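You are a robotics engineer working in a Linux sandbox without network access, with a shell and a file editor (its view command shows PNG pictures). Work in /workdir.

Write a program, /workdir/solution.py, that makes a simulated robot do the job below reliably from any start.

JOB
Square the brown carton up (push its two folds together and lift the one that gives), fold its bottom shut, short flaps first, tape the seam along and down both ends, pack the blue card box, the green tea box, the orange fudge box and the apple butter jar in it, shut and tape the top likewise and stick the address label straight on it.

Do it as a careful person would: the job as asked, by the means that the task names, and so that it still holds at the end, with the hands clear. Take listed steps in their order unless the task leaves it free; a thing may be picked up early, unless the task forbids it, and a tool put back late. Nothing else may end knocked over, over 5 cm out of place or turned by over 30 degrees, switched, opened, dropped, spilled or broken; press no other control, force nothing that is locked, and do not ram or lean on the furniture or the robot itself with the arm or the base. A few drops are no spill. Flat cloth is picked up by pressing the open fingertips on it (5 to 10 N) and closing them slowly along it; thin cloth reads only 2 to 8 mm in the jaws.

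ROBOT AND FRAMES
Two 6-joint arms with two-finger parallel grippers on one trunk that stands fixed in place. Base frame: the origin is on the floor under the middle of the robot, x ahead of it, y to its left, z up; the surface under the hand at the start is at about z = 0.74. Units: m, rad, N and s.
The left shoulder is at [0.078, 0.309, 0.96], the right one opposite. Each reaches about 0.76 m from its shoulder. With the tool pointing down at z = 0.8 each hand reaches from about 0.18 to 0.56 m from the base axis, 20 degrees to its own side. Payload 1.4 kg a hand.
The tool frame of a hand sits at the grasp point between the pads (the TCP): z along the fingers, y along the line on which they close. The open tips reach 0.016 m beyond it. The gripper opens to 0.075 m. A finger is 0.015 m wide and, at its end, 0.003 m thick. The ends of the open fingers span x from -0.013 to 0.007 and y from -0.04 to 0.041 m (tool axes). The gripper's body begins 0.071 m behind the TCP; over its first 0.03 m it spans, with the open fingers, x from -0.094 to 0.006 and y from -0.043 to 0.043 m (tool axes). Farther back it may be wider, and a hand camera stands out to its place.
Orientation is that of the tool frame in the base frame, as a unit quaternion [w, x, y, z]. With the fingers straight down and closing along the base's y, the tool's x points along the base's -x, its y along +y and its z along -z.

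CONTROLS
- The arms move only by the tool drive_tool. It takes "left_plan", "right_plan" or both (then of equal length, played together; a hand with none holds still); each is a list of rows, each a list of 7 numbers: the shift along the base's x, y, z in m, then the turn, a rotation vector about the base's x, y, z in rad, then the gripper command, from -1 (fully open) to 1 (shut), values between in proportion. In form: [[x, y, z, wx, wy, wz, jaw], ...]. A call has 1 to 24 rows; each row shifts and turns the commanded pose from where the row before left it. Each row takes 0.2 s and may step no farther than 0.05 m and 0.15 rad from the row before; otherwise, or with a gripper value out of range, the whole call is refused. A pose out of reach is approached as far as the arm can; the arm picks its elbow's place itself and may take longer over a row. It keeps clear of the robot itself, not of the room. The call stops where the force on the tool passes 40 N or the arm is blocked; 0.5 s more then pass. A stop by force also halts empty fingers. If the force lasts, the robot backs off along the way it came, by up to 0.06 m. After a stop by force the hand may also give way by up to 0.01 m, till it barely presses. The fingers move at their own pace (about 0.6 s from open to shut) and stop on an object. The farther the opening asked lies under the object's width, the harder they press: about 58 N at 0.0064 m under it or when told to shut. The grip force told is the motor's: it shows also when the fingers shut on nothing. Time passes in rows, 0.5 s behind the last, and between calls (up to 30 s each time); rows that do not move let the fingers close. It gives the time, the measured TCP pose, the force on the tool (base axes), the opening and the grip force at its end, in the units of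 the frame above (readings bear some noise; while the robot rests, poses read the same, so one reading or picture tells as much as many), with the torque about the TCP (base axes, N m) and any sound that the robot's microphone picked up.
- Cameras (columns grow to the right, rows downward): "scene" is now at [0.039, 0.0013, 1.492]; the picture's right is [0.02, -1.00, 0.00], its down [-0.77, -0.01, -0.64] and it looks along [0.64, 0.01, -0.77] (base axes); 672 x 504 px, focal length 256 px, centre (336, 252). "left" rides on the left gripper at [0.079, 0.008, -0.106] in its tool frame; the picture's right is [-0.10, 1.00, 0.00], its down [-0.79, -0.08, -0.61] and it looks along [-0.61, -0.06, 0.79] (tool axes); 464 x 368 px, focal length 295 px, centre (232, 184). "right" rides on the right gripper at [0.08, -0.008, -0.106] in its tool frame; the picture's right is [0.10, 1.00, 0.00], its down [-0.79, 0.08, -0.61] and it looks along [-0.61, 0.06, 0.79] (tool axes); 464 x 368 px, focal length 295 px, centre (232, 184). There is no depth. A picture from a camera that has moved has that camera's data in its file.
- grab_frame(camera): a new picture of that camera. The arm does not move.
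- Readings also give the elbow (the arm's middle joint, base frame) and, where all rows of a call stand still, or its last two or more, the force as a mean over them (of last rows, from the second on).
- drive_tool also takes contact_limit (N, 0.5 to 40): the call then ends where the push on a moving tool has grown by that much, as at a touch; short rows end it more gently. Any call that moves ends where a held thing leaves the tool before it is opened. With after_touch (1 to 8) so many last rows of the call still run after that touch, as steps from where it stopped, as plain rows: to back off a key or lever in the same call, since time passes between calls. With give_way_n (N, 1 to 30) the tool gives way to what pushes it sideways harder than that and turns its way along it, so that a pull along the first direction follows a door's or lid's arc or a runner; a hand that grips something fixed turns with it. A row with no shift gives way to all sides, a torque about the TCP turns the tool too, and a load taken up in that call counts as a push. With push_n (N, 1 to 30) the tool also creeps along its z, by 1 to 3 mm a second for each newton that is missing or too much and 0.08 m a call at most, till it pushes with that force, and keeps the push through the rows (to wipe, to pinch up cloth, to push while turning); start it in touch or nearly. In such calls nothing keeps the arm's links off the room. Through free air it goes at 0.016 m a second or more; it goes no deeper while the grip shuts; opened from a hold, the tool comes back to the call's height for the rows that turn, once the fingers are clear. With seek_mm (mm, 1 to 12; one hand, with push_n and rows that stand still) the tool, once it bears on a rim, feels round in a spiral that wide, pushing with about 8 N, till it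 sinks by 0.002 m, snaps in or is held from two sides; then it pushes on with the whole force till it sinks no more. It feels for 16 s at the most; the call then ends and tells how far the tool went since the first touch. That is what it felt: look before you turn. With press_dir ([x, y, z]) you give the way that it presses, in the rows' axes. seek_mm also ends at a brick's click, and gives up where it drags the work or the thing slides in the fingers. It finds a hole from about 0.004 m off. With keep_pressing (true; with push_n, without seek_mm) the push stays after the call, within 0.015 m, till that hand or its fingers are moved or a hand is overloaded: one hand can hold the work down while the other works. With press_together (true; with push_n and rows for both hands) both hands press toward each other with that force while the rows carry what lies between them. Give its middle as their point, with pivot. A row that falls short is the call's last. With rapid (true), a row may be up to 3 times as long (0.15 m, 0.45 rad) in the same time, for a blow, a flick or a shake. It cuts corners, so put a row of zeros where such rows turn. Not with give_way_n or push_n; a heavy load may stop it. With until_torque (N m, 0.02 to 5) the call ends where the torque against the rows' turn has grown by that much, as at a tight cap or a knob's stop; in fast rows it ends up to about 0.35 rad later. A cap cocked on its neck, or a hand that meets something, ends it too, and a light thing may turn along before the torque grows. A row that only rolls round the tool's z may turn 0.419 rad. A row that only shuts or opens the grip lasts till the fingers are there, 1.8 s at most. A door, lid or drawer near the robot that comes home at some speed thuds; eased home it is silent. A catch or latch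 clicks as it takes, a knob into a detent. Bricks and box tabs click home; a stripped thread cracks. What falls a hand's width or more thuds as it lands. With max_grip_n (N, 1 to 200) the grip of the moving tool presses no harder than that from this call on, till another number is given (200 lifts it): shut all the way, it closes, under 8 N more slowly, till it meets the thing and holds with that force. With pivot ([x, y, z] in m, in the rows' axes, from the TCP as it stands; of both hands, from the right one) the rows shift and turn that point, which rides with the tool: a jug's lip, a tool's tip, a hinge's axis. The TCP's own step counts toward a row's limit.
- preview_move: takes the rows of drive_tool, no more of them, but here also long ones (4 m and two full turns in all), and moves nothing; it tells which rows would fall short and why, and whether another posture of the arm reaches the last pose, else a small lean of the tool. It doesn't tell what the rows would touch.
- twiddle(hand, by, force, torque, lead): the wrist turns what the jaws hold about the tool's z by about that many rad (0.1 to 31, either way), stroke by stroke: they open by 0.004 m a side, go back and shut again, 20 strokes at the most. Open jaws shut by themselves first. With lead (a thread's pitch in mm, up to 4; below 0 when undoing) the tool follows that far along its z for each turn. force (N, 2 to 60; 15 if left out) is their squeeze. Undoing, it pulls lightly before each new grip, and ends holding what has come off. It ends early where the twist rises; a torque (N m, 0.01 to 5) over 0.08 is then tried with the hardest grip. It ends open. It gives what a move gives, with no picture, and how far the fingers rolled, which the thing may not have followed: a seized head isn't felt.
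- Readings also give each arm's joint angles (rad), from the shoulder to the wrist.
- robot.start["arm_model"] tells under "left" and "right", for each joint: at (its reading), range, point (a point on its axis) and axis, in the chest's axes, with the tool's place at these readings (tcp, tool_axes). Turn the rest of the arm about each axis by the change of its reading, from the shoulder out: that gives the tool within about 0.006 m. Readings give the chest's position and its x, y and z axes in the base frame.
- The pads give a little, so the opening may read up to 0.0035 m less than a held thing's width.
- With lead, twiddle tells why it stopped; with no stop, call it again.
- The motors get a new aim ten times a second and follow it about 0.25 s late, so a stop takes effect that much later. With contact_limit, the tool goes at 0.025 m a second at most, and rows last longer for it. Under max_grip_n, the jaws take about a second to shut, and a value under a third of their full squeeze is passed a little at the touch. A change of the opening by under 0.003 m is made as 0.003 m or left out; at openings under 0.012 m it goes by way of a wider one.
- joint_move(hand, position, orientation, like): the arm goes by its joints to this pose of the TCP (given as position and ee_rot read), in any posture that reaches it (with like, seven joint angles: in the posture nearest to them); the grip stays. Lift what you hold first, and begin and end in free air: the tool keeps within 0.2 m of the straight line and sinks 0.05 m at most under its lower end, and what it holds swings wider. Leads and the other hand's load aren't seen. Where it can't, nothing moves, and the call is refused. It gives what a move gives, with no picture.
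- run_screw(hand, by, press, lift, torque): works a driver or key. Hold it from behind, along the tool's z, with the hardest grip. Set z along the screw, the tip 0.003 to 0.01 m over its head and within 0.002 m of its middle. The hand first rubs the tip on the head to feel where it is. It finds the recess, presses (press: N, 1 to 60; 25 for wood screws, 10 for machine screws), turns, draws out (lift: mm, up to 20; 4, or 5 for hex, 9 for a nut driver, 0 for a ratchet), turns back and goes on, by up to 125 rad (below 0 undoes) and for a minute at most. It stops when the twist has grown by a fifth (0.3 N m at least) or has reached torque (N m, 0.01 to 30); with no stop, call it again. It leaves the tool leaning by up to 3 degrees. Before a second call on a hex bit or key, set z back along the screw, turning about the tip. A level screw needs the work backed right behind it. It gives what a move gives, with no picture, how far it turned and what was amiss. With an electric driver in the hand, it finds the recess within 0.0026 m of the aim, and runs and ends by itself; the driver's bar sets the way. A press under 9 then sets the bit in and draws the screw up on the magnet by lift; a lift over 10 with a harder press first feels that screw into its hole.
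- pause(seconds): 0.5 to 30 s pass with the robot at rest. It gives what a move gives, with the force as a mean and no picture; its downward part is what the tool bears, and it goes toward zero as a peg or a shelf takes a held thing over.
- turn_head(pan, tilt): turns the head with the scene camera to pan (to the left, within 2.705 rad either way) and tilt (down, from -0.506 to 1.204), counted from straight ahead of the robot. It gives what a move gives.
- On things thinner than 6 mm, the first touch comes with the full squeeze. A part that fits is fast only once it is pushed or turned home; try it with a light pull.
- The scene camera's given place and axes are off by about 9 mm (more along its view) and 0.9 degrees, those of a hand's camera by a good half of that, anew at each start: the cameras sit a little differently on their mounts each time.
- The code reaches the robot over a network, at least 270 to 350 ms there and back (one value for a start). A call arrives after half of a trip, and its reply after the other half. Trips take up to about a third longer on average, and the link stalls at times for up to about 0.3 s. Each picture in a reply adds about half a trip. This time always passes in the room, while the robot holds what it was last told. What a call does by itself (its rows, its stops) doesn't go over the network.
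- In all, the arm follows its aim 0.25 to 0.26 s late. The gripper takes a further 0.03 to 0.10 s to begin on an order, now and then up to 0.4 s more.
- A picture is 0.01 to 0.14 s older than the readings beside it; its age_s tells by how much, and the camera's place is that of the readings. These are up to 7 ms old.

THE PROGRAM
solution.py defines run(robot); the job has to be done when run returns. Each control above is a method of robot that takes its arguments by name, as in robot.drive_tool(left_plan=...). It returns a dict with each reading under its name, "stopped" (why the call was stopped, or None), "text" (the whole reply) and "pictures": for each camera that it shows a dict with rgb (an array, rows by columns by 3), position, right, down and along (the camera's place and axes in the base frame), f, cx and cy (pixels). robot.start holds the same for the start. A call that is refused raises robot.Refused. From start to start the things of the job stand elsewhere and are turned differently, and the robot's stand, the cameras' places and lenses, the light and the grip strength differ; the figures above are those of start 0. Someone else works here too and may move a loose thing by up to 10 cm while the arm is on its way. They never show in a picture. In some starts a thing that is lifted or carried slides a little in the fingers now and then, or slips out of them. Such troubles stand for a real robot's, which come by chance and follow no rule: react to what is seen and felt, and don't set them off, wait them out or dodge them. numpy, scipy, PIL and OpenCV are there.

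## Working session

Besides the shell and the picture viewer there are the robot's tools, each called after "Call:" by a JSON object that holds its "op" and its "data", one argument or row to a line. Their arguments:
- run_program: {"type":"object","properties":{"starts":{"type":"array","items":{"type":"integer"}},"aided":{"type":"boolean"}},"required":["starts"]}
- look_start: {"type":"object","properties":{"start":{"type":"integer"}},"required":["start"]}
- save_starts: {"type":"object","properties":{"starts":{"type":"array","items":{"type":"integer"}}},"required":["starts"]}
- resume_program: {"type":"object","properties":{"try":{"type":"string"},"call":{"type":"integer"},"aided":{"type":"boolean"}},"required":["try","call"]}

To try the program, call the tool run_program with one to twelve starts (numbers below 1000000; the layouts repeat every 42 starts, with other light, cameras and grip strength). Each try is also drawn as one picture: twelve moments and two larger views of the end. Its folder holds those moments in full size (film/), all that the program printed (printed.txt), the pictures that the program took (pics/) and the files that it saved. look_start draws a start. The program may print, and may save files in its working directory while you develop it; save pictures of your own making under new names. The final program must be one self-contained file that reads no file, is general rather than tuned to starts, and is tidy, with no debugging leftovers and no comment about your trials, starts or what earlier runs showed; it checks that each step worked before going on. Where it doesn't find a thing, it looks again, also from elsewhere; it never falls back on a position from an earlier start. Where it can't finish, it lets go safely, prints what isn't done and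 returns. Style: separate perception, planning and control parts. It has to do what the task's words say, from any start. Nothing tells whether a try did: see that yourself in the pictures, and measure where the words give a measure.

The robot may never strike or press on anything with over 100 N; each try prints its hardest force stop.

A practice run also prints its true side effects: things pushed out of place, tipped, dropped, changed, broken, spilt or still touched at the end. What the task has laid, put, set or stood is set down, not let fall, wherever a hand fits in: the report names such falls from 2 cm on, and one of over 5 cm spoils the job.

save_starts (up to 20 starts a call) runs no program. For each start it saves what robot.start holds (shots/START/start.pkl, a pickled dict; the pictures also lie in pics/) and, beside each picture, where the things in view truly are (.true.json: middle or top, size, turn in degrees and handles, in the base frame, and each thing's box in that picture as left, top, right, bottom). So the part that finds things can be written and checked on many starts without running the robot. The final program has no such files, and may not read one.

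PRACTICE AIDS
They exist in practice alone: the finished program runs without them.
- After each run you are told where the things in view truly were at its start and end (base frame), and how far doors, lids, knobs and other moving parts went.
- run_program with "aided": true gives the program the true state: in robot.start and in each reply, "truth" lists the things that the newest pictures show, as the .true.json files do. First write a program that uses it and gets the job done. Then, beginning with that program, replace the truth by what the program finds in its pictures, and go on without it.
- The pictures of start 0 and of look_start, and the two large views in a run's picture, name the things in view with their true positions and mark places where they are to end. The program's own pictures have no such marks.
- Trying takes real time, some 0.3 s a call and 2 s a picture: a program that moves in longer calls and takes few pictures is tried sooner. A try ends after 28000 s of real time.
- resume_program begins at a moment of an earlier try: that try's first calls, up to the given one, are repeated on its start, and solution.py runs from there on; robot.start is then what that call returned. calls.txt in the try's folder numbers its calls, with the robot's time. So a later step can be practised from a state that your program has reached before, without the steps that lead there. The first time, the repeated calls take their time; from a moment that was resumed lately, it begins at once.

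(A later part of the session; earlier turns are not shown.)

```bash
cd /workdir && cat dv.py && cat e_job.py && cat src/hook.py | head -80
```

```text
import pickle,glob,cv2,numpy as np
def logs(run,start='*'):
    for d in sorted(glob.glob(f'/workdir/runs/{run}_start{start}'),key=lambda d:int(d.split('start')[1])):
        try: L=pickle.load(open(d+'/log.pkl','rb'))
        except FileNotFoundError: continue
        for e in L: e['pic']['rgb']=cv2.imdecode(e['pic']['rgb'],1); e['T']={t['name']:t for t in e.get('truth') or []}
        yield int(d.split('start')[1]),L
def mont(ims,c,name='a'):
    ims=list(ims)
    while len(ims)%c: ims.append(ims[0]*0)
    cv2.imwrite(f'/workdir/v/{name}.png',np.vstack([np.hstack(ims[i:i+c]) for i in range(0,len(ims),c)])[...,::-1])
def pose(e,a):
    from core import Frame,V,Rotation
    w,x,y,z=e[a.name+'_ee_rot']; return Frame(V(*e[a.name+'_position']),Rotation.from_quat([x,y,z,w]).as_matrix())
def joints(e,a): return np.array(e[a.name+'_joint angles'])[[0,1,3,4,5,6]]
np.set_printoptions(precision=1,suppress=True,linewidth=200)
def view_of(e):
    """the view and state that the program had at a logged picture"""
    import core as c
    c.ROBOT=None; S=c.loads(e['state']); cam=c.Camera.of(e['pic']); C=c.Calibration(); C.unknowns=S['unknowns']
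    for a,x in zip(c.ARMS,S['errors']): a.errors=x
    if e['camera']=='scene':
        v=c.View(C.camera(cam),e['pic']['rgb']); v.hidden|=v.mask([c.PLATFORM.corners()],2)
        for a in c.ARMS: v.hide(*a.balls(joints(e,a),e[a.name+'_finger_gap']))
    else:
        a=c.LEFT if e['camera']=='left' else c.RIGHT; read=pose(e,a); true=c.Frame(*a.chain(joints(e,a))[:2])
        v=c.View(c.replace(cam,origin=true.place(read.local(cam.origin)),axes=true.axes@read.axes.T@cam.axes),e['pic']['rgb'])
        x,r=a.balls(joints(e,a),e[a.name+'_finger_gap']); v.hide(x[:len(c.HAND)-5],r[:len(c.HAND)-5]-.004)
    return v,S['scene']
def overlay(v,rgb,things,z=2,dim=True):
    im=cv2.resize(rgb,None,fx=z,fy=z,interpolation=cv2.INTER_CUBIC)
    if dim: m=cv2.resize(np.uint8(v.hidden),None,fx=z,fy=z)>0; im[m]=im[m]//2+np.uint8([0,0,60])
    for t,col in things:
        for h in (t.hulls() if t else []): cv2.polylines(im,[cv2.convexHull(np.int32((v.project(h)+.5)*z*16-8))],True,col,1,cv2.LINE_AA,4)
    return im
def check(run,step):
    """the job as it stood at a checkpoint"""
    import core as c
    c.ROBOT=None; c.DevJob=type('DevJob',(c.Job,),{}); c.DevEye=type('DevEye',(c.Eye,),{})
    C=pickle.load(open(sorted(glob.glob('/workdir/runs/%s*'%run))[-1]+'/checks.pkl','rb')); k,=[k for k in C if k.startswith(step)]
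    job,err=c.loads(C[k][1])
    for a,x in zip(c.ARMS,err): a.errors=x
    return job
import builtins
def print(*a,**k):
    s=' '.join(map(str,a)); open('log.txt','a').write(s+'\n')
    if PEEK or FINE or s[0] not in ' #': builtins.print(*(['@%d'%ROBOT.n] if s[0] not in ' #' else []),s[:700])
class DevEye(Eye):
    def thing(s,thing,view=None):
        try: seen=Eye.thing(s,thing,view)
        except Setback: seen=None
        t=true_thing(ROBOT.truth,thing)
        if t and (seen is None or seen.apart(t)>.006 or abs(wrapped(seen.yaw-t.yaw,180))>4 and not getattr(t,'round',0)): print(' ~',thing.name[:5],diff(seen,t))
        if seen is None and not(ORACLE and t): raise Setback('not seen')
        return t if ORACLE and t else seen
    def carton(s,shapes,view=None,**free):
        try: seen=Eye.carton(s,shapes,view,**free)
        except Setback: seen=None
        t,e=true_carton(ROBOT.truth,replace(shapes[0],shear=seen.shear) if seen and free else shapes[0])
        if t: print(' C',brief(t),'res%.0f'%(e*1000) if e>.004 else '','~',diff(seen,t),'s%.0f'%seen.shear if seen and free else '')
        if seen is None and not(ORACLE and t): raise Setback('not seen')
        if ORACLE and t:
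            like=seen if seen and seen.standing==t.standing else shapes[0]
            s.scene.carton=replace(like,x=t.x,y=t.y,yaw=t.yaw,standing=t.standing,shear=t.shear if free else like.shear)
        return s.scene.carton
    def confirm(s,thing,arm=None):
        try: Eye.confirm(s,thing,arm); moved=False
        except Setback: moved=True
        t,e=true_carton(ROBOT.truth,thing) if isinstance(thing,Carton) else (true_thing(ROBOT.truth,thing),0)
        if moved or t and t.apart(thing)>.006: print(' c',ROBOT.n,thing.name[:6],'MOVED' if moved else '',diff(t,thing),'res%.0f'%(e*1000) if e>.004 else '')
        if (moved if not(ORACLE and t) else t.apart(thing)>.014): raise Setback('moved')
    def gun_grasp(s,before):
        g=Eye.gun_grasp(s,before); print(' grasp',(g.origin-GUN_GRASP.origin)[0]*1000//1,np.degrees(turn_between(GUN_GRASP.axes,g.axes)[1])//1); return g
def peek(d,tag,arms):
    ROBOT.grab_frame(camera='scene'); S=ROBOT.job.scene; t,e=true_carton(ROBOT.truth,S.carton); W=S.carton.frame.axes
    o=' '.join(a.name[0]+str(np.int32(np.round(W.T@d.error(a)*1000))).replace(' ',',').replace(',,',',').replace(',,',',').replace('[,','[') for a in arms)
    print('  ',ROBOT.n,tag,o,(brief(t) if e<.012 else TILT) if t else '','res%.0f'%(e*1000) if t and .012>e>.004 else '',*extra(d),*(d.heard-{''})); 
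def extra(d):
    T=ROBOT.truth; S=ROBOT.job.scene; rim=S.carton.rim
    if d.load[RIGHT] and 'red tape gun' in T and d.key[RIGHT].spot[0]>.1:
        t=T['red tape gun']; G=d.pose(RIGHT).axes@GUN_GRASP.axes.T; v=V(*t['centre'])-t['handles'][0]; a=G@V(.0935,.017,0); G=turn_of(np.cross(a,v)/length(a)/length(v))@G
        c=true_carton(T,S.carton)[0]; rim=c.rim if c else rim; p=rim.local(V(*t['centre'])+G@V(.1405,-.0495,0))
        yield 'roller %d,%d,%d'%tuple(p*1000)+' off %d,%d,%d'%tuple(1000*rim.axes.T@(rim.place(p)-d.where(RIGHT,d.key[RIGHT].spot)))
    if ROBOT.note.startswith('pack'):
        t=T.get(ROBOT.note[9:])
        if t: yield 'good %d,%d,%d'%tuple(1000*S.carton.frame.local(V(*t['centre'])))+' y%d t%d'%(wrapped(t['yaw']-S.carton.yaw-90,180),t['tilt'])
    if ROBOT.note.startswith('stick') and 'address label' in T:
        t=T['address label']; yield 'label %d,%d,%d'%tuple(1000*rim.local(V(*t['centre'])))+' y%d t%d'%(wrapped(t['yaw']-S.carton.yaw,180),t['tilt'])
def on(names): return any(ROBOT.note.startswith(k) for k in names.split(',') if k)
_follow,_command=Driver.follow,Driver.command
def follow(s,*paths,**k):
    import sys
    line=sys._getframe(1); s.inside=True
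    try: _follow(s,*paths,**k)
    finally:
        s.inside=False
        if on(PEEK) and line.f_code.co_name!='relax': peek(s,([n for n,v in line.f_locals.items() if v is paths[0]]+['.'])[0],[p.arm for p in paths])
def command(s,paths,**k):
    _command(s,paths,**k)
    if on(FINE) and getattr(s,'inside',0): peek(s,'-',[p.arm for p in paths])
Driver.follow,Driver.command=follow,command
class DevJob(Job):
    def attempt(s,name,step):
        if s.skip and name!=s.skip: return True
        s.skip=None; ROBOT.note=name; s.eye.latest=None; s.driver.reading.pop('pictures',0); s.driver.reading.pop('truth',0); s.driver.reading.pop('arm_model',0)
        ROBOT.checks[name]=(ROBOT.n,dumps((s,[a.errors for a in ARMS])))
        if name==STOP: raise KeyboardInterrupt
        print('#',name,ROBOT.n,'%.0fs'%ROBOT.last['time']); s.TRIES=TRIES
        return Job.attempt(s,name,step)
    def recover(s):
        if TRIES>1: Job.recover(s)
def run(robot):
    global ROBOT
    ROBOT=Dev(robot)
    if CHECK:
        job,errors=loads(base64.b64decode(CHECK[2])); job.skip=CHECK[0]
        for k,v in vars(DevJob(ROBOT)).items(): job.__dict__.setdefault(k,v)
        for k,v in vars(DevEye(job.driver)).items(): job.eye.__dict__.setdefault(k,v)
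        job.driver.heard=set(); job.driver.__dict__.setdefault('bracing',None); ROBOT.job=job
        for a,e in zip(ARMS,errors): a.errors=e
        exec(FIX)
    else:
        job=DevJob(ROBOT); job.skip=None; job.eye=DevEye(job.driver)
    ROBOT.job=job
    try: job.run()
    except KeyboardInterrupt: pass
    except Exception: print(traceback.format_exc()[-900:])
    ROBOT.save()
import pickle,base64,zlib,time,io,traceback
np.set_printoptions(precision=1,suppress=True,linewidth=200)
CHECK=None; STOP=None; ORACLE=True; TRIES=1; TILT=''; PEEK=''; FINE=''; FIX=''
class Dev:
    def __init__(s,robot):
        s.robot=robot; s.start=robot.start; s.Refused=robot.Refused; s.n=CHECK[1] if CHECK else 0; s.log=[]; s.calls=[]; s.last=dict(robot.start); s.truth={}; s.note=''; s.checks={}; s.job=None
    def __getattr__(s,name):
        def f(**k):
            r=getattr(s.robot,name)(**k); s.n+=1; s.last.update(r)
            if 'out of reach' in r.get('text',''): print([l[:400] for l in r['text'].split('\n') if 'reach' in l])
            if r.get('truth'): s.truth={t['name']:t for t in r['truth']}
            s.calls.append((s.n,name,{a:b for a,b in r.items() if a not in('pictures','truth','text')},s.note))
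            if name=='grab_frame':
                d={a:b for a,b in s.last.items() if a not in('pictures','arm_model','text')}; p=dict(r['pictures'][k['camera']])
                p['rgb']=cv2.imencode('.png',p['rgb'])[1]; d.update(pic=p,camera=k['camera'],n=s.n,note=s.note)
                if s.job: d['state']=dumps(dict(scene=s.job.eye.scene,unknowns=s.job.eye.calibration.unknowns,errors=[a.errors for a in ARMS],key=s.job.driver.key))
                s.log.append(d)
            return r
        return f
    def save(s):
        pickle.dump(s.log,open('log.pkl','wb')); pickle.dump(s.calls,open('calls.pkl','wb')); pickle.dump(s.checks,open('checks.pkl','wb'))
def dumps(obj):
    class P(pickle.Pickler):
        def persistent_id(s,o):
            if isinstance(o,Arm): return o.name.upper()
            if isinstance(o,Dev): return 'ROBOT'
            if isinstance(o,type) and globals().get(o.__name__) is o and o.__module__==Arm.__module__: return o.__name__
    f=io.BytesIO(); P(f).dump(obj); return zlib.compress(f.getvalue())
def loads(blob):
    class U(pickle.Unpickler):
        def persistent_load(s,k): return globals()[k]
    return U(io.BytesIO(zlib.decompress(blob))).load()
def true_carton(T,like):
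    sides=['back','right','front','left'] if like.tail_shut else ['front','right','back','left']; lead,tail=('top','bottom') if like.tail_shut else ('bottom','top')
    now=lambda k:T.get('brown carton '+k,{}).get('now'); ch={}
    if now('left wall') is not None: sh=now('left wall')
    elif now('back wall') is not None: sh=180-now('back wall')
    elif now('right wall') is not None: sh=now('right wall')
    else: sh=like.shear if not like.tail_shut else 90
    ch['shear']=180-sh if like.tail_shut else sh
    for k,s in zip(('near','right','far','left'),sides):
        if now(f'{s} {lead} flap') is not None: ch[k]=now(f'{s} {lead} flap')
    best=None
    for standing in(False,True):
        c=replace(like,standing=standing,**ch); o=replace(c,x=0,y=0,yaw=0); P=o.panels(); A=[];B=[]
        for i,s in enumerate(sides):
            hinge=P[4+i,:2].mean(0); wall=P[i]; ax=wall[3]-wall[0]; ax=ax/length(ax); top=wall[2:].mean(0)
            for k,p in((f'{s} {lead} flap',hinge),(f'{s} {tail} flap',top-ax*(.101-.004*(i%2))),(f'{s} wall',top-ax*.0505)):
                t=T.get('brown carton '+k)
                if t: A.append(p); B.append(t['pivot'] if 'flap' in k else t['centre'])
        w=P[sides.index('front')]; ax=(w[3]-w[0])/length(w[3]-w[0]); mid=w[2:].mean(0)-ax*.0505; u=(w[1]-w[0])/length(w[1]-w[0]); I=T.get('brown carton inside')
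        if 'brown carton' in T: A.append(mid); B.append(T['brown carton']['centre'])
        if len(A)<4 and I:
            p=mid+.0817*np.cross(ax,u)+.045*ax*(-1 if like.tail_shut else 1); yaw=like.yaw+wrapped(I['yaw']+90-like.yaw,180)
            for k in(-.1,.1): A.append(p+V(0,k,0)); B.append(I['top']+Rz(yaw)@V(0,k,0))
        elif len(A)==1:
            yaw=like.yaw+wrapped(T['brown carton']['yaw']+90-like.yaw,180); A=[mid+V(0,k,0) for k in(-.1,.1)]; B=[B[0]+Rz(yaw)@V(0,k,0) for k in(-.1,.1)]
        if len(A)<2: return None,9
        A,B=np.array(A),np.array(B); r=least_squares(lambda q:(Frame.level(*q,0).place(A)-B).ravel(),[like.x,like.y,like.yaw],x_scale=[1,1,300]); e=np.abs(r.fun).max()
        if best is None or e<best[1]: best=replace(c,x=r.x[0],y=r.x[1],yaw=r.x[2]),e
        if standing and len(A)>3:
            R=Rotation.align_vectors(B-B.mean(0),A-A.mean(0))[0].as_matrix(); foot=B.mean(0)+R@(V(-.083,0,TABLE_Z)-A.mean(0)); global TILT
            TILT='ypr %d,%d,%d'%tuple(Rotation.from_matrix(R).as_euler('ZYX',degrees=True))+' foot %d,%d,%d'%tuple((foot-TABLE_Z*UP)*1000)
    return best
def true_thing(T,like):
    if isinstance(like,Good) and like.name in T: t=T[like.name]; return replace(like,x=t['centre'][0],y=t['centre'][1],yaw=0 if like.round else t['yaw'])
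    if isinstance(like,Gun) and 'red tape gun' in T: t=T['red tape gun']; c=V(*t['centre'])+Rz(t['yaw'])@V(.1405,-.0495,0); return Gun(c[0],c[1],t['yaw'])
    if isinstance(like,Feeder) and 'address label' in T: t=T['address label']; c=V(*t['centre'])+Rz(t['yaw']+90)@V(.026,0,0); return Feeder(c[0],c[1],t['yaw']+90)
def brief(c): return '%.0f %.0f %.0f'%(c.x*1000,c.y*1000,c.yaw)+(' %s s%.0f [%.0f %.0f %.0f %.0f]'%('up' if c.standing else 'ly',c.shear,c.near,c.right,c.far,c.left) if isinstance(c,Carton) else '')
def diff(a,b): return 'none' if a is None else '%.0f,%.0f,%.0f'%((a.x-b.x)*1000,(a.y-b.y)*1000,wrapped(a.yaw-b.yaw,180))
```

```bash
cd /workdir && python build.py e_job.py ORACLE=False TRIES=4 >/dev/null; cat > t_down.py <<'E'
import dv,sys
from core import *
import core
ims=[]
for run in sys.argv[1:]:
 for st,L in dv.logs(run):
  for step in('tape the bottom','tape the top'):
    E=[e for e in L if e['note']==step and e['camera']=='scene' and 'state' in e]
    if not E: continue
    e=E[0]; v,S=dv.view_of(e); t,res=true_carton(e['T'],S.carton)
    c=find_carton(v,S,[S.carton],{})
    if c is None or t is None: print(run,st,step,'none'); continue
    def strip(x0,x1):
        m=v.mask([c.rim.box((x0,-.1,.003),(x1,.1,.003)).corners()])&~v.hidden
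        return np.percentile(v.light[m],(20,50,80)) if m.sum()>20 else V(9,9,9),m.sum()
    n=strip(-.07,-.012); f=strip(.012,.07); f1=strip(.008,.035)
    print(run,st,step[9:],brief(t),'near',np.round(n[0],2).tolist(),'far/near',np.round(f[0]/n[0][1],2).tolist(),np.round(f1[0]/n[0][1],2).tolist(),n[1],f[1])
    if len(ims)<18:
        im=dv.overlay(v,e['pic']['rgb'],[],z=2,dim=False); u,w=np.int32(v.project(c.rim.origin)*2); im=im[max(w-110,0):w+110,u-120:u+120].copy(); cv2.putText(im,'%s %d far%d'%(run,st,t.far),(2,12),0,.45,(255,255,0)); ims.append(im)
dv.mont(ims,6)
E
OMP_NUM_THREADS=1 timeout 550 python t_down.py 095 093
```

```text
095 42 bottom 475 -124 50 up s92 [90 90 90 90] near [0.48, 0.52, 0.59] far/near [1.13, 1.19, 1.24] [1.12, 1.17, 1.22] 1430 748
095 42 top 464 -169 27 up s88 [90 93 40 90] near [0.43, 0.47, 0.5] far/near [0.05, 0.48, 0.86] [0.03, 0.71, 0.9] 993 803
095 44 bottom 457 -127 49 up s92 [90 96 90 90] near [0.53, 0.57, 0.62] far/near [1.02, 1.05, 1.09] [1.01, 1.04, 1.07] 1632 873
095 44 top 420 -163 31 up s88 [90 100 90 90] near [0.48, 0.5, 0.51] far/near [1.08, 1.14, 1.17] [1.05, 1.1, 1.14] 1615 1036
095 46 bottom 497 -103 66 up s92 [90 91 90 90] near [0.48, 0.51, 0.59] far/near [1.06, 1.11, 1.15] [1.06, 1.1, 1.13] 1603 639
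095 47 bottom 447 -120 41 up s90 [90 92 90 90] near [0.53, 0.56, 0.59] far/near [1.06, 1.11, 1.14] [1.04, 1.08, 1.12] 2176 1231
095 51 bottom 463 -133 44 up s92 [90 90 90 90] near [0.5, 0.53, 0.56] far/near [1.06, 1.1, 1.14] [1.05, 1.08, 1.1] 1414 736
095 51 top 449 -146 36 up s88 [90 99 90 90] near [0.48, 0.51, 0.54] far/near [1.15, 1.19, 1.21] [1.13, 1.17, 1.19] 1095 738
095 52 bottom 459 -139 41 up s92 [90 90 90 90] near [0.48, 0.51, 0.54] far/near [1.07, 1.14, 1.19] [1.04, 1.08, 1.14] 1434 776
095 52 top 447 -180 28 up s88 [90 94 40 90] near [0.44, 0.46, 0.48] far/near [0.07, 0.62, 0.88] [0.04, 0.73, 0.87] 977 721
095 53 bottom 467 -133 45 up s92 [90 94 90 90] near [0.5, 0.53, 0.61] far/near [1.1, 1.14, 1.18] [1.1, 1.13, 1.17] 2006 1070
095 53 top 455 -131 32 up s88 [90 98 90 90] near [0.44, 0.47, 0.51] far/near [1.24, 1.28, 1.32] [1.22, 1.27, 1.31] 1698 1109
095 54 bottom 459 -119 41 up s92 [83 95 32 94] near [0.46, 0.49, 0.54] far/near [0.12, 0.47, 0.69] [0.05, 0.64, 0.76] 1860 1231
095 56 bottom 458 -124 50 up s92 [90 90 90 90] near [0.5, 0.53, 0.62] far/near [1.16, 1.21, 1.24] [1.15, 1.18, 1.21] 1358 723
095 56 top 456 -155 29 up s88 [90 93 90 90] near [0.46, 0.49, 0.55] far/near [1.24, 1.27, 1.3] [1.23, 1.26, 1.28] 915 680
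095 57 bottom 474 -126 54 up s92 [90 94 90 90] near [0.47, 0.51, 0.59] far/near [1.13, 1.17, 1.22] [1.11, 1.15, 1.19] 2322 1138
093 43 bottom 456 -149 36 up s88 [90 90 90 90] near [0.48, 0.51, 0.54] far/near [1.05, 1.14, 1.2] [1.01, 1.07, 1.13] 1433 796
093 43 top 441 -175 30 up s92 [90 93 90 90] near [0.48, 0.5, 0.52] far/near [0.99, 1.05, 1.11] [0.97, 1.01, 1.05] 1311 895
093 53 bottom 451 -142 37 up s88 [90 94 89 90] near [0.5, 0.52, 0.55] far/near [1.12, 1.2, 1.25] [1.06, 1.14, 1.21] 2233 1134
```

View /workdir/v/a.png

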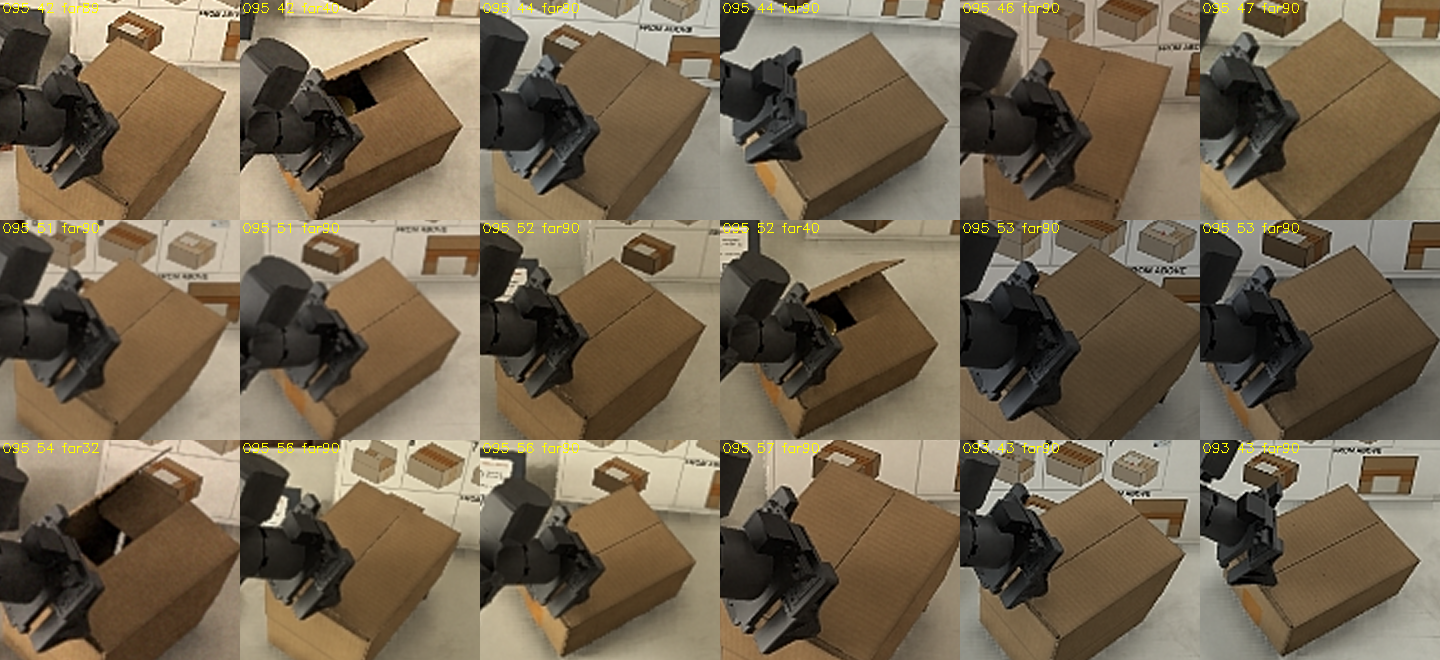

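```bash
cd /workdir && cat trc.py; grep -n -A12 "# tape the" runs/095_start51/log.txt | cut -c1-150 | head -50; cat > t_snd.py <<'E'
import dv,pickle,sys
from core import *
for run in sys.argv[1:]:
 for st,L in dv.logs(run):
    L={e['n']:e for e in L if 'state' in e}; F=None; out={}
    for n,name,r,note in pickle.load(open(f'runs/{run}_start{st}/calls.pkl','rb')):
        if not note.startswith('tape'): continue
        if n in L:
            S=loads(L[n]['state']); F=S['scene'].carton.rim
            for a,x in zip(ARMS,S['errors']): a.errors=x
        if r.get('heard'):
            p=F.local(Frame(*RIGHT.chain(dv.joints(r,RIGHT))[:2]).place(GUN_GRASP.local(Gun.MIDDLE*UP)))*1000
            o=out.setdefault(note,[]); s='%s@%d,%d'%(r['heard'][:9],p[1],p[2])
            o.append(s)
    for k,o in out.items():
        o=[s for i,s in enumerate(o) if i in(0,len(o)-1) or s[:3]!='rip' or o[i-1][:3]!='rip' or o[i+1][:3]!='rip']
        print(run,st,k[9:],' '.join(o))
E
OMP_NUM_THREADS=1 timeout 500 python t_snd.py 095 093
```

```text
"""trc.py RUN START lo hi : tips in the carton's frame (as last known) per call"""
import core as c, dv, numpy as np, pickle, sys
from core import *
run,s,lo,hi=sys.argv[1],*map(int,sys.argv[2:5]); arms=[a for a in ARMS if len(sys.argv)<6 or a.name[0] in sys.argv[5]]
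for st,L in dv.logs(run,s): pass
for k in pickle.load(open(f'runs/{run}_start{s}/calls.pkl','rb')):
    if not lo<=k[0]<=hi: continue
    if k[1]=='grab_frame': print(k[0],'pic'); continue
    e=[e for e in L if e['n']<k[0] and 'state' in e][-1:] or L[:1]
    v,S=dv.view_of(e[-1]); F=S.carton.rim if S.carton.standing else S.carton.frame; o=[]
    for a in arms:
        q=dv.joints(k[2],a); P=Frame(*a.chain(q)[:2]); R=F.axes.T@P.axes; tip=F.local(P.place(TIP))
        o+=[a.name[0],'%d,%d,%d'%tuple(tip*1000),'z%d,%d,%d'%tuple(R[:,2]*100),'g%.0f'%(k[2][a.name+'_finger_gap']*1000),'F%d,%d,%d'%tuple(F.axes.T@k[2][a.name+'_force'])]
    print(k[0],*o,k[2].get('heard') or '',(k[2].get('stopped') or '')[:60])
25:# tape the bottom 324 654s
26- C 463 -133 44 up s92 [90 90 90 90]  ~ -1,3,-0 
27- ~ tape  4,5,-1
28- c 329 tape g  -4,-5,1 
29- grasp 13.0 -1.0
30- C 466 -134 45 up s90 [90 90 90 90]  ~ -5,2,-0 
31-# lay it on its side 409 814s
32- C 466 -134 45 up s90 [90 90 90 90]  ~ -5,3,-0 
33- C 471 -130 9 ly s90 [0 0 0 0]  ~ -4,4,-0 
34-# stand it upright 427 865s
35- C 471 -130 9 ly s90 [0 0 0 0]  ~ -4,4,-0 
36- C 456 -151 34 up s90 [0 0 0 0]  ~ -6,2,0 
37-# pack the blue card box 450 918s
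--
59:# tape the top 816 1651s
60- C 449 -146 36 up s88 [90 99 90 90]  ~ -5,2,0 
61- c 821 tape g  -5,-7,1 
62- grasp 11.0 0.0
63-Trying to tape the top: the tape has not stuck all the way.
64- ~ tape  4,9,0
65- ~ tape  6,5,-1
66- C 451 -148 36 up s90 [90 90 90 90]  ~ -6,2,-0 
67-Trying to tape the top: the left hand met something.
68- ~ tape  5,7,-1
69- ~ tape  4,11,1
70- C 451 -148 36 up s90 [90 90 90 90]  ~ -6,2,-0 
71-Trying to tape the top: the left hand met something.
095 42 bottom rip@-117,-38 rip@114,-56 snap@114,-58
095 42 top rip@-125,-63 snap@-32,0
095 44 bottom rip@-130,-54 rip@110,-53 snap@111,-53
095 44 top rip@-133,-55 rip, snap@108,-53 snap@-78,56
095 51 bottom rip@-122,-55 rip@112,-55 snap@112,-58
095 51 top rip, snap@-126,-63 rip@110,-42 snap@112,-59
095 52 bottom rip@-126,-60 rip@113,-57 snap@115,-59
095 53 bottom rip@-126,-60 rip@112,-42 snap@113,-59
095 53 top rip@-128,-62 rip@112,-54 snap, rip@113,-56
095 56 bottom rip@-131,-61 rip@108,-56 snap@109,-59
095 56 top rip@-130,-61 rip@82,4 snap@119,93
095 57 bottom rip@-123,-61 rip@109,-43 snap@112,-61
093 43 bottom rip@-123,-59 rip@111,-56 snap@113,-60
093 43 top rip@-125,-62 rip, snap@110,-59 snap@-91,49
093 53 bottom rip@-126,-62 rip@109,-55 snap@110,-58
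```

```bash
cd /workdir && ls runs/095_start51 runs/095_start51/film | head -40; grep -n -i "snap" runs/095_start51/calls.txt | head; python - <<'E'
import pickle
for st in (51,44):
  C=pickle.load(open(f'/workdir/runs/095_start{st}/calls.pkl','rb'))
  print(st,[(n,r['heard']) for n,_,r,note in C if 'snap' in (r.get('heard') or '')])
E
```

```text
runs/095_start51:
calls.pkl
calls.txt
checks.pkl
film
film.png
log.pkl
log.txt
pics
printed.txt
solution.py

runs/095_start51/film:
00_0s.png
01_266s.png
02_667s.png
03_919s.png
04_1206s.png
05_1343s.png
06_1564s.png
07_1694s.png
08_1808s.png
09_1833s.png
10_1862s.png
11_1889s.png
51 [(393, 'snap'), (838, 'rip, snap, rip'), (879, 'snap')]
44 [(354, 'snap'), (755, 'rip, snap, rip'), (757, 'snap')]
```

```bash
cd /workdir && OMP_NUM_THREADS=1 python trc.py 095 51 832 846 r; OMP_NUM_THREADS=1 python trc.py 095 44 748 759 r; python - <<'E'
import dv,cv2,numpy as np
from core import *
ims=[]
for st,n in ((51,None),(44,None),(53,None)):
  for _,L in dv.logs('095',st):
    E=[e for e in L if e['note'] in('tape the top',) and e['camera']=='scene']; e=E[-1]; v,S=dv.view_of(e)
    im=dv.overlay(v,e['pic']['rgb'],[],z=4,dim=False); u,w=np.int32(v.project(S.carton.rim.origin)*4); ims.append(im[w-200:w+220,u-240:u+240])
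    print(st,[(k,{a:b for a,b in t.items() if a not in('name','box')}) for k,t in e['T'].items() if 'tape' in k and 'gun' not in k])
dv.mont(ims,3)
E
```

```text
832 r 19,-197,157 z99,0,-13 g22 F-2,2,-1  
833 r 20,-183,124 z98,0,-14 g22 F1,-2,-6  
834 r 20,-174,131 z99,0,-13 g22 F1,-1,-5  
835 pic
836 r 17,-167,128 z99,0,-13 g22 F-1,-2,-3  
837 r 17,-168,129 z99,0,-13 g22 F-1,0,-4  
838 r 19,-168,129 z98,1,-14 g22 F0,-4,0 rip, snap, rip 
839 r 19,-167,139 z98,0,-14 g22 F1,-6,-6  
840 r 19,-167,155 z98,0,-14 g22 F2,-10,-5 rip 
841 r 19,-167,170 z99,0,-14 g22 F0,-3,-7 rip 
842 r 18,-169,171 z99,0,-13 g22 F1,-1,-3  
843 r 20,-171,176 z99,0,-13 g22 F-1,2,-3  
844 r 20,-173,182 z99,0,-13 g22 F0,0,-6  
845 r 17,-170,200 z99,0,-13 g22 F2,0,-4  
846 r 19,-160,205 z99,0,-13 g22 F4,-5,-4  
748 r 19,196,188 z98,-8,-11 g22 F-2,-2,-4  
749 r 20,209,182 z98,-9,-10 g22 F-1,-1,-3  
750 r 19,220,173 z99,-9,-10 g22 F-1,-1,-3  
751 r 21,233,153 z99,-10,-9 g22 F0,0,-2  
752 r 20,225,153 z98,-13,-9 g22 F2,8,-4 rip 
753 r 21,220,139 z98,-12,-9 g22 F0,5,-3 rip 
754 r 21,220,124 z98,-11,-9 g22 F0,5,-2  
755 r 21,220,108 z98,-11,-9 g22 F0,4,-2 rip, snap, rip 
756 r 21,222,111 z98,-11,-8 g22 F-1,-1,-3  
757 r 20,-100,253 z98,-1,-14 g22 F1,-1,-1 snap 
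758 r 19,-159,252 z99,0,-14 g22 F-1,2,-4  
759 r 19,-159,252 z99,0,-14 g22 F-1,1,-4  
51 []
44 []
53 []
```

View /workdir/v/a.png

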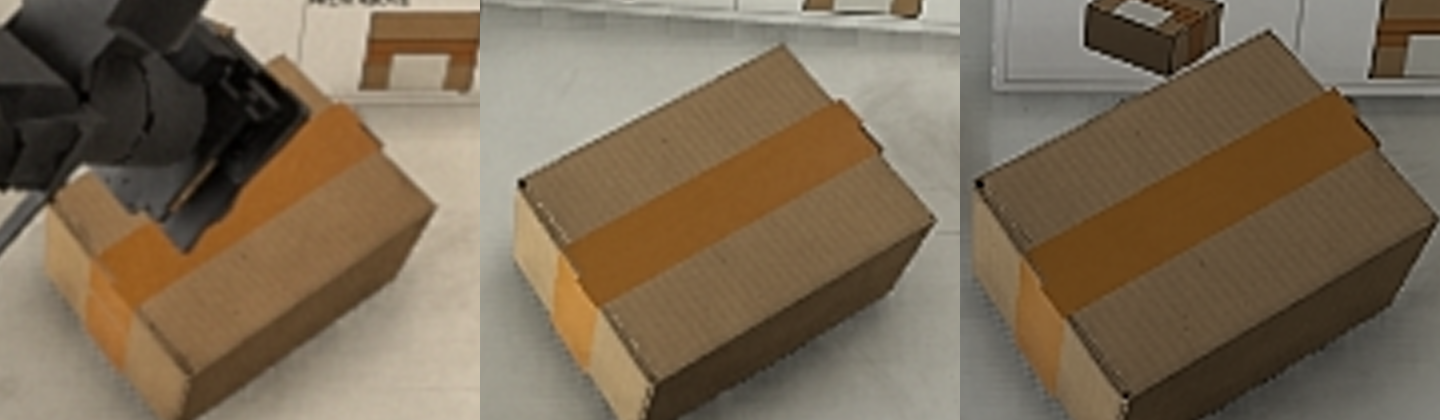

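```bash
cd /workdir && cat src/20_robot.py | sed -n 1,145p | grep -v "^$" | head -130; cat t_pair.py
```

```text
# ======================================================================================
# Robot model
# ======================================================================================
DOWN = np.diag([-1.0, 1.0, -1.0])       # fingers down, closing along y, camera toward the robot
TIP = V(0, 0, 0.016)                    # fingertips in the tool frame
OPEN = 0.075
PLATFORM = BASE.box((-0.3, -0.45, 0.6), (0.16, 0.45, 0.893))
TRUNK = BASE.box((-0.1, -0.06, 0.8), (0.055, 0.06, 1.6))
# Balls round one half of a hand: x, y, z, radius and the share of the opening added to y.
HALF_HAND = np.array(
    [(0, .001, .013, .004, .5), (-.002, .003, -.003, .007, .5), (-.004, .005, -.022, .01, .5),
     (-.005, .009, -.042, .012, .5), (-.028, .008, -.048, .012, .5), (-.006, .011, -.06, .013, .5),
     (-.035, .011, -.062, .012, .5), (-.062, .011, -.066, .01, .5)]
    + [ball for x in (-.009, -.044, -.079)
       for ball in ((x, .03, -.086, .017, 0), (x, .016, -.08, .012, .5))])
HAND = np.vstack([np.stack([HALF_HAND, HALF_HAND * (1, -1, 1, 1, -1)], 1).reshape(-1, 5),
                  [(-.044, 0, -.115, .032, 0), (-.044, 0, -.15, .032, 0), (.08, 0, -.11, .018, 0),
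                   (.045, 0, -.115, .009, 0), (.015, 0, -.115, .009, 0)]])
# The ends of the shut fingers: back and front edge, half the thickness and z of some sections.
SECTIONS = [np.array([(x, y, z) for x in (back, front) for y in (-half, half)])
            for back, front, half, z in ((-.005, .005, .002, .016), (-.011, .006, .004, .006),
                                         (-.028, .006, .011, -.019), (-.058, .006, .02, -.045))]
SHUT_FINGERS = [np.vstack(pair) for pair in zip(SECTIONS, SECTIONS[1:])]
FINGER_BALLS = 8                        # the first balls of HAND cover the ends of the fingers
CAMERA_BALL = len(HAND) - 3
class Arm:
    """Kinematics and bulk of one arm; every method also takes stacks of poses.
    Joints are told as the motors read them. The links stand otherwise, by their sag and by errors
    (of each joint's zero, then of the arm's place) that are found by calibration.
    """
    LOW = V(-2.583, -1.536, 0.035, -1.536, 0.035, -2.059)
    HIGH = V(3.019, 2.059, 3.054, 1.536, 3.107, 2.059)
    STIFFNESS = V(80, 80, 80, 10, 10, 10)
    FLEX = V(0, 0.0008, 0.0009, 0.007, 0.017, 0)
    UPPER, FORE, CRANK, LINK = 0.264, np.hypot(0.245, 0.06), np.arctan2(0.06, 0.245), 0.074
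    WRIST_TO_TCP = V(0.0439, 0, 0.1663)
    RADII = V(0.032, 0.035, 0.04, 0.075, 0.05, 0.033, 0.036, 0.03, *[0.04] * 6)
    PARKED = V(-1.5, -0.4, 1.95, 0.9, np.pi / 2, 0)
    def __init__(self, name, side):
        self.name, self.side = name, side
        self.root = V(0.06, 0.3 * side, 0.96)
        self.errors = np.zeros(9)
    def sag(self, joints):
        _, lift, bend, nod, sway, _ = np.moveaxis(joints, -1, 0)
        pitch = lift + bend + nod - np.pi / 2
        at_nod = np.cos(pitch) * (1.09 + 0.62 * np.sin(sway))
        at_bend = at_nod + 4.9 * np.sin(lift + bend - self.CRANK)
        return self.FLEX * np.stack([0 * lift, at_bend + 8.4 * np.sin(lift), at_bend, at_nod,
                                     0.62 * np.cos(sway) * np.sin(pitch), 0 * lift], -1)
    def chain(self, joints, errors=None):
        """TCP, tool axes, and a point on and the direction of each joint's axis."""
        errors = self.errors if errors is None else errors
        tcp, turn, points, axes = self.ideal(joints + errors[:6] + self.sag(joints))
        return tcp + errors[6:], turn, points + errors[6:], axes
    def ideal(self, joints):
        """The chain as the robot reckons it."""
        swing, lift, bend, nod, sway, roll = np.moveaxis(joints, -1, 0)[..., None]
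        out = turned(Rz(np.degrees(-self.side * swing[..., 0])), V(1, 0, 0))
        across = np.cross(UP, out)
        shoulder = self.root + 0.02 * out
        elbow = shoulder + self.UPPER * (np.sin(lift) * out + np.cos(lift) * UP)
        fore = lift + bend - self.CRANK
        knuckle = elbow + self.FORE * (np.sin(fore) * out + np.cos(fore) * UP)
        pitch = lift + bend + nod - np.pi / 2
        link, top = np.cos(pitch) * out - np.sin(pitch) * UP, np.sin(pitch) * out + np.cos(pitch) * UP
        wrist = knuckle + self.LINK * link
        z = np.sin(sway) * link - self.side * np.cos(sway) * across
        x = -np.cos(roll) * top - self.side * np.sin(roll) * np.cross(top, z)
        turn = np.stack([x, np.cross(z, x), z], -1)
        points = np.stack([self.root + 0 * out, shoulder, elbow, knuckle, wrist, wrist], -2)
        axes = np.stack([-self.side * UP + 0 * out, across, across, across,
                         self.side * top, -self.side * z], -2)
        return wrist + turn @ self.WRIST_TO_TCP, turn, points, axes
    def solve(self, tcp, turn):
        """Joint angles for a pose, and their margin from the limits (below 0: out of reach)."""
        wrist = tcp - turn @ self.WRIST_TO_TCP - self.root - self.errors[6:]
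        swing = np.arctan2(wrist[..., 1], wrist[..., 0])
        out = vectors(np.cos(swing), np.sin(swing), 0)
        x, z = turn[..., 0], turn[..., 2]
        sway = np.arcsin(np.clip((z * np.cross(UP, out)).sum(-1), -1, 1))
        pitch = np.arctan2(-z[..., 2], (z * out).sum(-1))
        far = length(wrist[..., :2]) - 0.02 - self.LINK * np.cos(pitch)
        high = wrist[..., 2] + self.LINK * np.sin(pitch)
        span = np.hypot(far, high)
        cosine = (span ** 2 - self.UPPER ** 2 - self.FORE ** 2) / (2 * self.UPPER * self.FORE)
        bend = np.arccos(np.clip(cosine, -1, 1))
        lift = np.arctan2(far, high) - np.arctan2(self.FORE * np.sin(bend),
                                                  self.UPPER + self.FORE * np.cos(bend))
        top = out * np.sin(pitch)[..., None] + UP * np.cos(pitch)[..., None]
        roll = np.arctan2((x * np.cross(top, z)).sum(-1), -(x * top).sum(-1))
        joints = np.stack([-self.side * swing, lift, bend + self.CRANK,
                           pitch - lift - bend - self.CRANK + np.pi / 2,
                           np.pi / 2 + self.side * sway, -self.side * roll], -1)
        joints = joints - self.errors[:6] - self.sag(joints)
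        margin = np.minimum(joints - self.LOW, self.HIGH - joints).min(-1)
        margin = np.minimum(margin, (self.UPPER + self.FORE - 0.004 - span) * 10)
        return joints, np.minimum(margin, (length(wrist[..., :2]) - 0.08) * 5)
    def jacobian(self, joints, spot):
        """Shift of a spot on the tool for each joint (6 by 3)."""
        tcp, turn, points, axes = self.chain(joints)
        return np.cross(axes, (tcp + turn @ spot)[..., None, :] - points)
    def balls(self, joints, gap=0.0, held=None, ideal=False):
        """Centres and radii of balls round the hand, what it holds and the arm, in this order."""
        tcp, turn, points, axes = self.ideal(joints) if ideal else self.chain(joints)
        carried = HAND[:, :4] + np.outer(HAND[:, 4], V(0, gap, 0, 0))
        if held is not None:
            carried = np.vstack([carried, np.c_[held, np.full(len(held), 0.004)]])
        _, shoulder, elbow, knuckle, wrist, _ = np.moveaxis(points, -2, 0)
        bow = np.cross(knuckle - elbow, axes[..., 2, :]) * 0.055 / self.FORE
        top = self.side * axes[..., 4, :]
        links = [wrist, (wrist + knuckle) / 2, knuckle, elbow, elbow + bow,
                 wrist + 0.04 * top, wrist + 0.07 * top, 0.75 * wrist + 0.25 * knuckle + 0.06 * top]
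        links += [elbow + (knuckle - elbow) * t + bow * (1 - t) for t in (0.15, 0.35, 0.55, 0.75)]
        links += [shoulder + (elbow - shoulder) * t for t in (0.5, 0.75)]
        centres = tcp[..., None, :] + carried[:, :3] @ np.swapaxes(turn, -1, -2)
        return (np.concatenate([centres, np.stack(links, -2)], -2),
                np.r_[carried[:, 3], self.RADII])
    def leeway(self, aims, gap=0.0, held=None):
        """How far a command stays from those that the robot, by its own reckoning, holds to meet its body."""
        centres, radii = self.balls(aims, gap, held, ideal=True)
        radii[CAMERA_BALL] += 0.012
        return (np.minimum(PLATFORM.distance(centres), TRUNK.distance(centres)) - radii).min(-1)
LEFT, RIGHT = ARMS = Arm('left', 1), Arm('right', -1)
def other(arm):
    return RIGHT if arm is LEFT else LEFT
from core import *
import core
np.set_printoptions(precision=0,suppress=True,linewidth=200)
def apart(p,q,aims=False):
    f=lambda p:p.arm.balls((p.aims() if aims else p.joints())[0],p.gaps.max())
    (a,r),(b,s)=f(p),f(q); a=a.reshape(-1,len(r),3); b=b.reshape(-1,len(s),3)
    D=(length(a[:,None,:,None]-b[None,:,None])-r[:,None]-s).min((0,1)); i,j=np.unravel_index(D.argmin(),D.shape); return '%3.0f(%d,%d)'%(D.min()*1000,i-len(HAND),j-len(HAND))
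room=Room([],Table(.15,-.2,0).boxes())
if __name__=='__main__':
  for shut in (False,True):
    for x,y,yaw in((.44,-.15,30),(.40,-.2,28),(.47,-.1,34),(.44,-.22,40),(.42,-.08,22)):
        c=Carton(x,y,yaw,True,90,tail_shut=shut)
        try: p=plan_sealing(c,Table(.15,-.2,0),room).paths
        except Setback as e: print(shut,x,y,yaw,e); continue
        st,sh,lo,ta=p[:4],p[4:11],p[11:18],p[18:]
        print(shut,x,y,yaw,*[apart(a,b)+'/'+apart(a,b,True)[:3] for a,b in((sh[1],st[2][-1:]),(sh[2],sh[4]+sh[5]),(sh[2],lo[1]),(lo[5],lo[2]),(lo[6],ta[2]+ta[3]+ta[4]),(ta[9][-1:],ta[5]+ta[6]+ta[7]))])
```

```bash
cd /workdir && grep -h "other arm" runs/095_start*/log.txt | cut -c1-330 | head -4; cat > t_meet.py <<'E'
import dv,pickle,sys
from core import *
from t_pair import apart
for run in sys.argv[1:]:
 for st,L in dv.logs(run):
  calls=pickle.load(open(f'runs/{run}_start{st}/calls.pkl','rb'))
  for step in('tape the bottom','tape the top'):
    E=[e for e in L if e['note']==step and e['camera']=='scene' and 'state' in e]
    if len(E)<4: continue
    v,S=dv.view_of(E[3]); c=S.carton; best=(9,)
    for n,name,r,note in calls:
        if note!=step or n<E[3]['n'] or len(E)>4 and n>E[4]['n']: continue
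        (a,ra),(b,rb)=(x.balls(dv.joints(r,x),r[x.name+'_finger_gap'],ideal=True) for x in ARMS)
        D=length(a[:,None]-b)-ra[:,None]-rb; i,j=np.unravel_index(D.argmin(),D.shape)
        p=c.rim.local(Frame(*RIGHT.chain(dv.joints(r,RIGHT))[:2]).place(GUN_GRASP.local(Gun.MIDDLE*UP)))*1000
        if p[1]>-20: best=min(best,(round(D.min(),3),i-len(HAND),j-len(HAND),int(p[1]),int(p[2])))
    try:
        ta=plan_taping(c,GUN_GRASP,S.room(S.gun,c)).paths; P=ta[9][-1:]; z=c.rim.axes.T@P.turns[0]
        o=[apart(P,ta[k].divided(ta[k].steps(.02)))+'/'+apart(P,ta[k].divided(ta[k].steps(.02)),True) for k in(5,6,7,8)]+['z',np.int32(z[:,2]*100),'x',np.int32(z[:,0]*100),int(c.rim.local(P.points[0])[1]*1000)]
    except Setback as e: o=[e]
    print(run,st,step[9:12],brief(c)[:12],*best,'|',*o)
E
OMP_NUM_THREADS=1 timeout 500 python t_meet.py 095 093
```

```text
['right hand out of reach, approached as far as the arm can: row 1 (row 1: the arm would meet the other arm; short by 0.003 m and 0.017 rad)']
['left hand out of reach, approached as far as the arm can: row 1 (row 1: the arm would meet the other arm; short by 0.016 m and 0.017 rad)']
['right hand out of reach, approached as far as the arm can: row 2 (row 2: the arm would meet the other arm; short by 0.009 m and 0.017 rad)']
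['right hand out of reach, approached as far as the arm can: row 1 (row 1: the arm would meet the other arm; short by 0.008 m and 0.017 rad)']Traceback (most recent call last):
  File "/workdir/t_meet.py", line 13, in <module>
    (a,ra),(b,rb)=(x.balls(dv.joints(r,x),r[x.name+'_finger_gap'],ideal=True) for x in ARMS)
    ^^^^^^^^^^^^^
  File "/workdir/t_meet.py", line 13, in <genexpr>
    (a,ra),(b,rb)=(x.balls(dv.joints(r,x),r[x.name+'_finger_gap'],ideal=True) for x in ARMS)
                           ~~~~~~~~~^^^^^
  File "/workdir/dv.py", line 15, in joints
    def joints(e,a): return np.array(e[a.name+'_joint angles'])[[0,1,3,4,5,6]]
                                     ~^^^^^^^^^^^^^^^^^^^^^^^^
KeyError: 'left_joint angles'
```

```bash
cd /workdir && sed -i "s/if note!=step or n<E/if note!=step or name!='drive_tool' or n<E/" t_meet.py; OMP_NUM_THREADS=1 timeout 500 python t_meet.py 095 093
```

```text
095 42 bot 475 -121 49  0.07 -3 -32 114 -58 | 102(-3,-33)/123(3,-33)  93(3,-33)/ 81(3,-33)  80(-3,-32)/111(3,-33) 105(-3,-32)/ 96(3,-33) z [-74 -43 -50] x [-65  43  61] 49
095 42 top 460 -167 27  0.021 11 -33 108 27 |  58(3,-9)/ 49(3,-9)  22(3,-9)/ 11(3,-9)  38(3,-9)/ 37(3,-9)  36(3,-9)/ 24(3,-9) z [-43 -74 -50] x [-43  65 -61] 50
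095 44 bot 454 -123 49  0.082 -3 -33 70 9 | 102(-3,-33)/121(3,-33)  84(3,-33)/ 75(3,-33)  80(-3,-32)/103(3,-33) 101(3,-33)/ 91(3,-33) z [-75 -43 -50] x [-65  43  61] 49
095 44 top 414 -161 30  0.059 3 -9 120 2 |  67(11,-33)/ 61(3,-9)  45(3,-9)/ 32(3,-9)  64(3,-8)/ 58(3,-8)  54(3,-9)/ 42(3,-9) z [-43 -74 -50] x [-43  65 -61] 50
095 46 bot 488 -98 69 u 0.225 2 3 219 -14 | the right hand has no reach for the move
095 47 bot 439 -117 40  0.223 -6 3 -19 -15 |  83(-3,-33)/ 99(3,-9)  72(3,-9)/ 72(3,-19)  56(-3,-32)/ 79(3,-9)  83(3,-9)/ 84(3,-9) z [-61 -61 -50] x [-75  25  61] 50
095 51 bot 462 -130 44  0.077 3 -33 122 -14 | 117(10,-33)/121(3,-33)  76(3,-33)/ 68(3,-33)  84(3,-33)/ 92(3,-9)  96(3,-33)/ 87(3,-33) z [-75 -43 -50] x [-43 -25  86] 50
095 51 top 444 -144 36  0.072 -3 -32 112 -59 |  83(-3,-33)/ 89(3,-9)  62(3,-9)/ 58(3,-19)  56(-3,-32)/ 69(3,-9)  70(3,-9)/ 70(3,-9) z [-61 -61 -50] x [-75  25  61] 50
095 52 bot 454 -137 40  0.072 3 -19 121 -15 | 114(10,-33)/112(3,-33)  68(3,-33)/ 59(3,-33)  76(3,-33)/ 86(3,-9)  88(3,-33)/ 79(3,-33) z [-75 -43 -50] x [-43 -25  86] 49
095 52 top 442 -177 28  0.042 3 -9 119 29 |  65(11,-33)/ 59(3,-9)  33(3,-9)/ 22(3,-9)  49(3,-9)/ 47(3,-9)  47(3,-9)/ 35(3,-9) z [-43 -74 -50] x [-43  65 -61] 50
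095 53 bot 466 -128 43  0.081 -3 -32 113 -59 |  83(-3,-33)/109(3,-9)  74(3,-9)/ 76(3,-33)  56(-3,-32)/ 80(3,-9)  84(-3,-32)/ 92(3,-9) z [-61 -61 -50] x [-75  25  61] 49
095 53 top 448 -129 32  0.036 3 -9 122 -1 |  61(3,-9)/ 51(3,-9)  32(3,-9)/ 20(3,-9)  52(3,-8)/ 47(3,-8)  42(3,-9)/ 31(3,-9) z [-43 -74 -50] x [-43  65 -61] 50
095 54 bot 456 -118 39  9 |  58(11,-33)/ 52(11,-33)  33(3,-9)/ 26(3,-9)  41(3,-9)/ 39(3,-9)  44(11,-33)/ 38(10,-33) z [-35 -61 -70] x [-36  78 -50] 50
095 56 bot 456 -119 49  0.083 3 -33 117 -13 | 102(-3,-33)/120(3,-33)  86(3,-33)/ 75(3,-33)  80(-3,-32)/105(3,-33) 102(3,-33)/ 91(3,-33) z [-75 -43 -50] x [-65  43  61] 49
095 56 top 450 -153 30  0.033 3 -9 114 10 |  61(3,-9)/ 51(3,-9)  27(3,-9)/ 16(3,-9)  44(3,-9)/ 43(3,-9)  40(3,-9)/ 28(3,-9) z [-43 -74 -50] x [-43  65 -61] 50
095 57 bot 475 -120 53  0.085 -3 -32 112 -61 | 102(-3,-33)/129(-3,-33) 108(3,-33)/ 95(3,-33)  80(-3,-32)/119(-3,-33) 105(-3,-32)/109(3,-33) z [-75 -43 -50] x [-65  43  61] 50
093 43 bot 453 -147 36  0.046 3 -9 126 -16 |  71(11,-33)/ 75(11,-33)  41(3,-9)/ 32(3,-9)  50(3,-9)/ 48(3,-9)  57(11,-33)/ 53(10,-33) z [-43 -74 -50] x [-43  65 -61] 49
093 43 top 435 -174 30  0.048 3 -9 125 -6 |  67(11,-33)/ 65(3,-9)  40(3,-9)/ 28(3,-9)  55(3,-9)/ 53(3,-9)  53(3,-9)/ 41(3,-9) z [-43 -74 -50] x [-43  65 -61] 49
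093 53 bot 445 -140 37  0.056 3 -9 122 -12 |  74(11,-33)/ 76(11,-33)  51(3,-9)/ 41(3,-9)  60(3,-9)/ 58(3,-9)  60(11,-33)/ 58(10,-33) z [-43 -74 -50] x [-43  65 -61] 49
```

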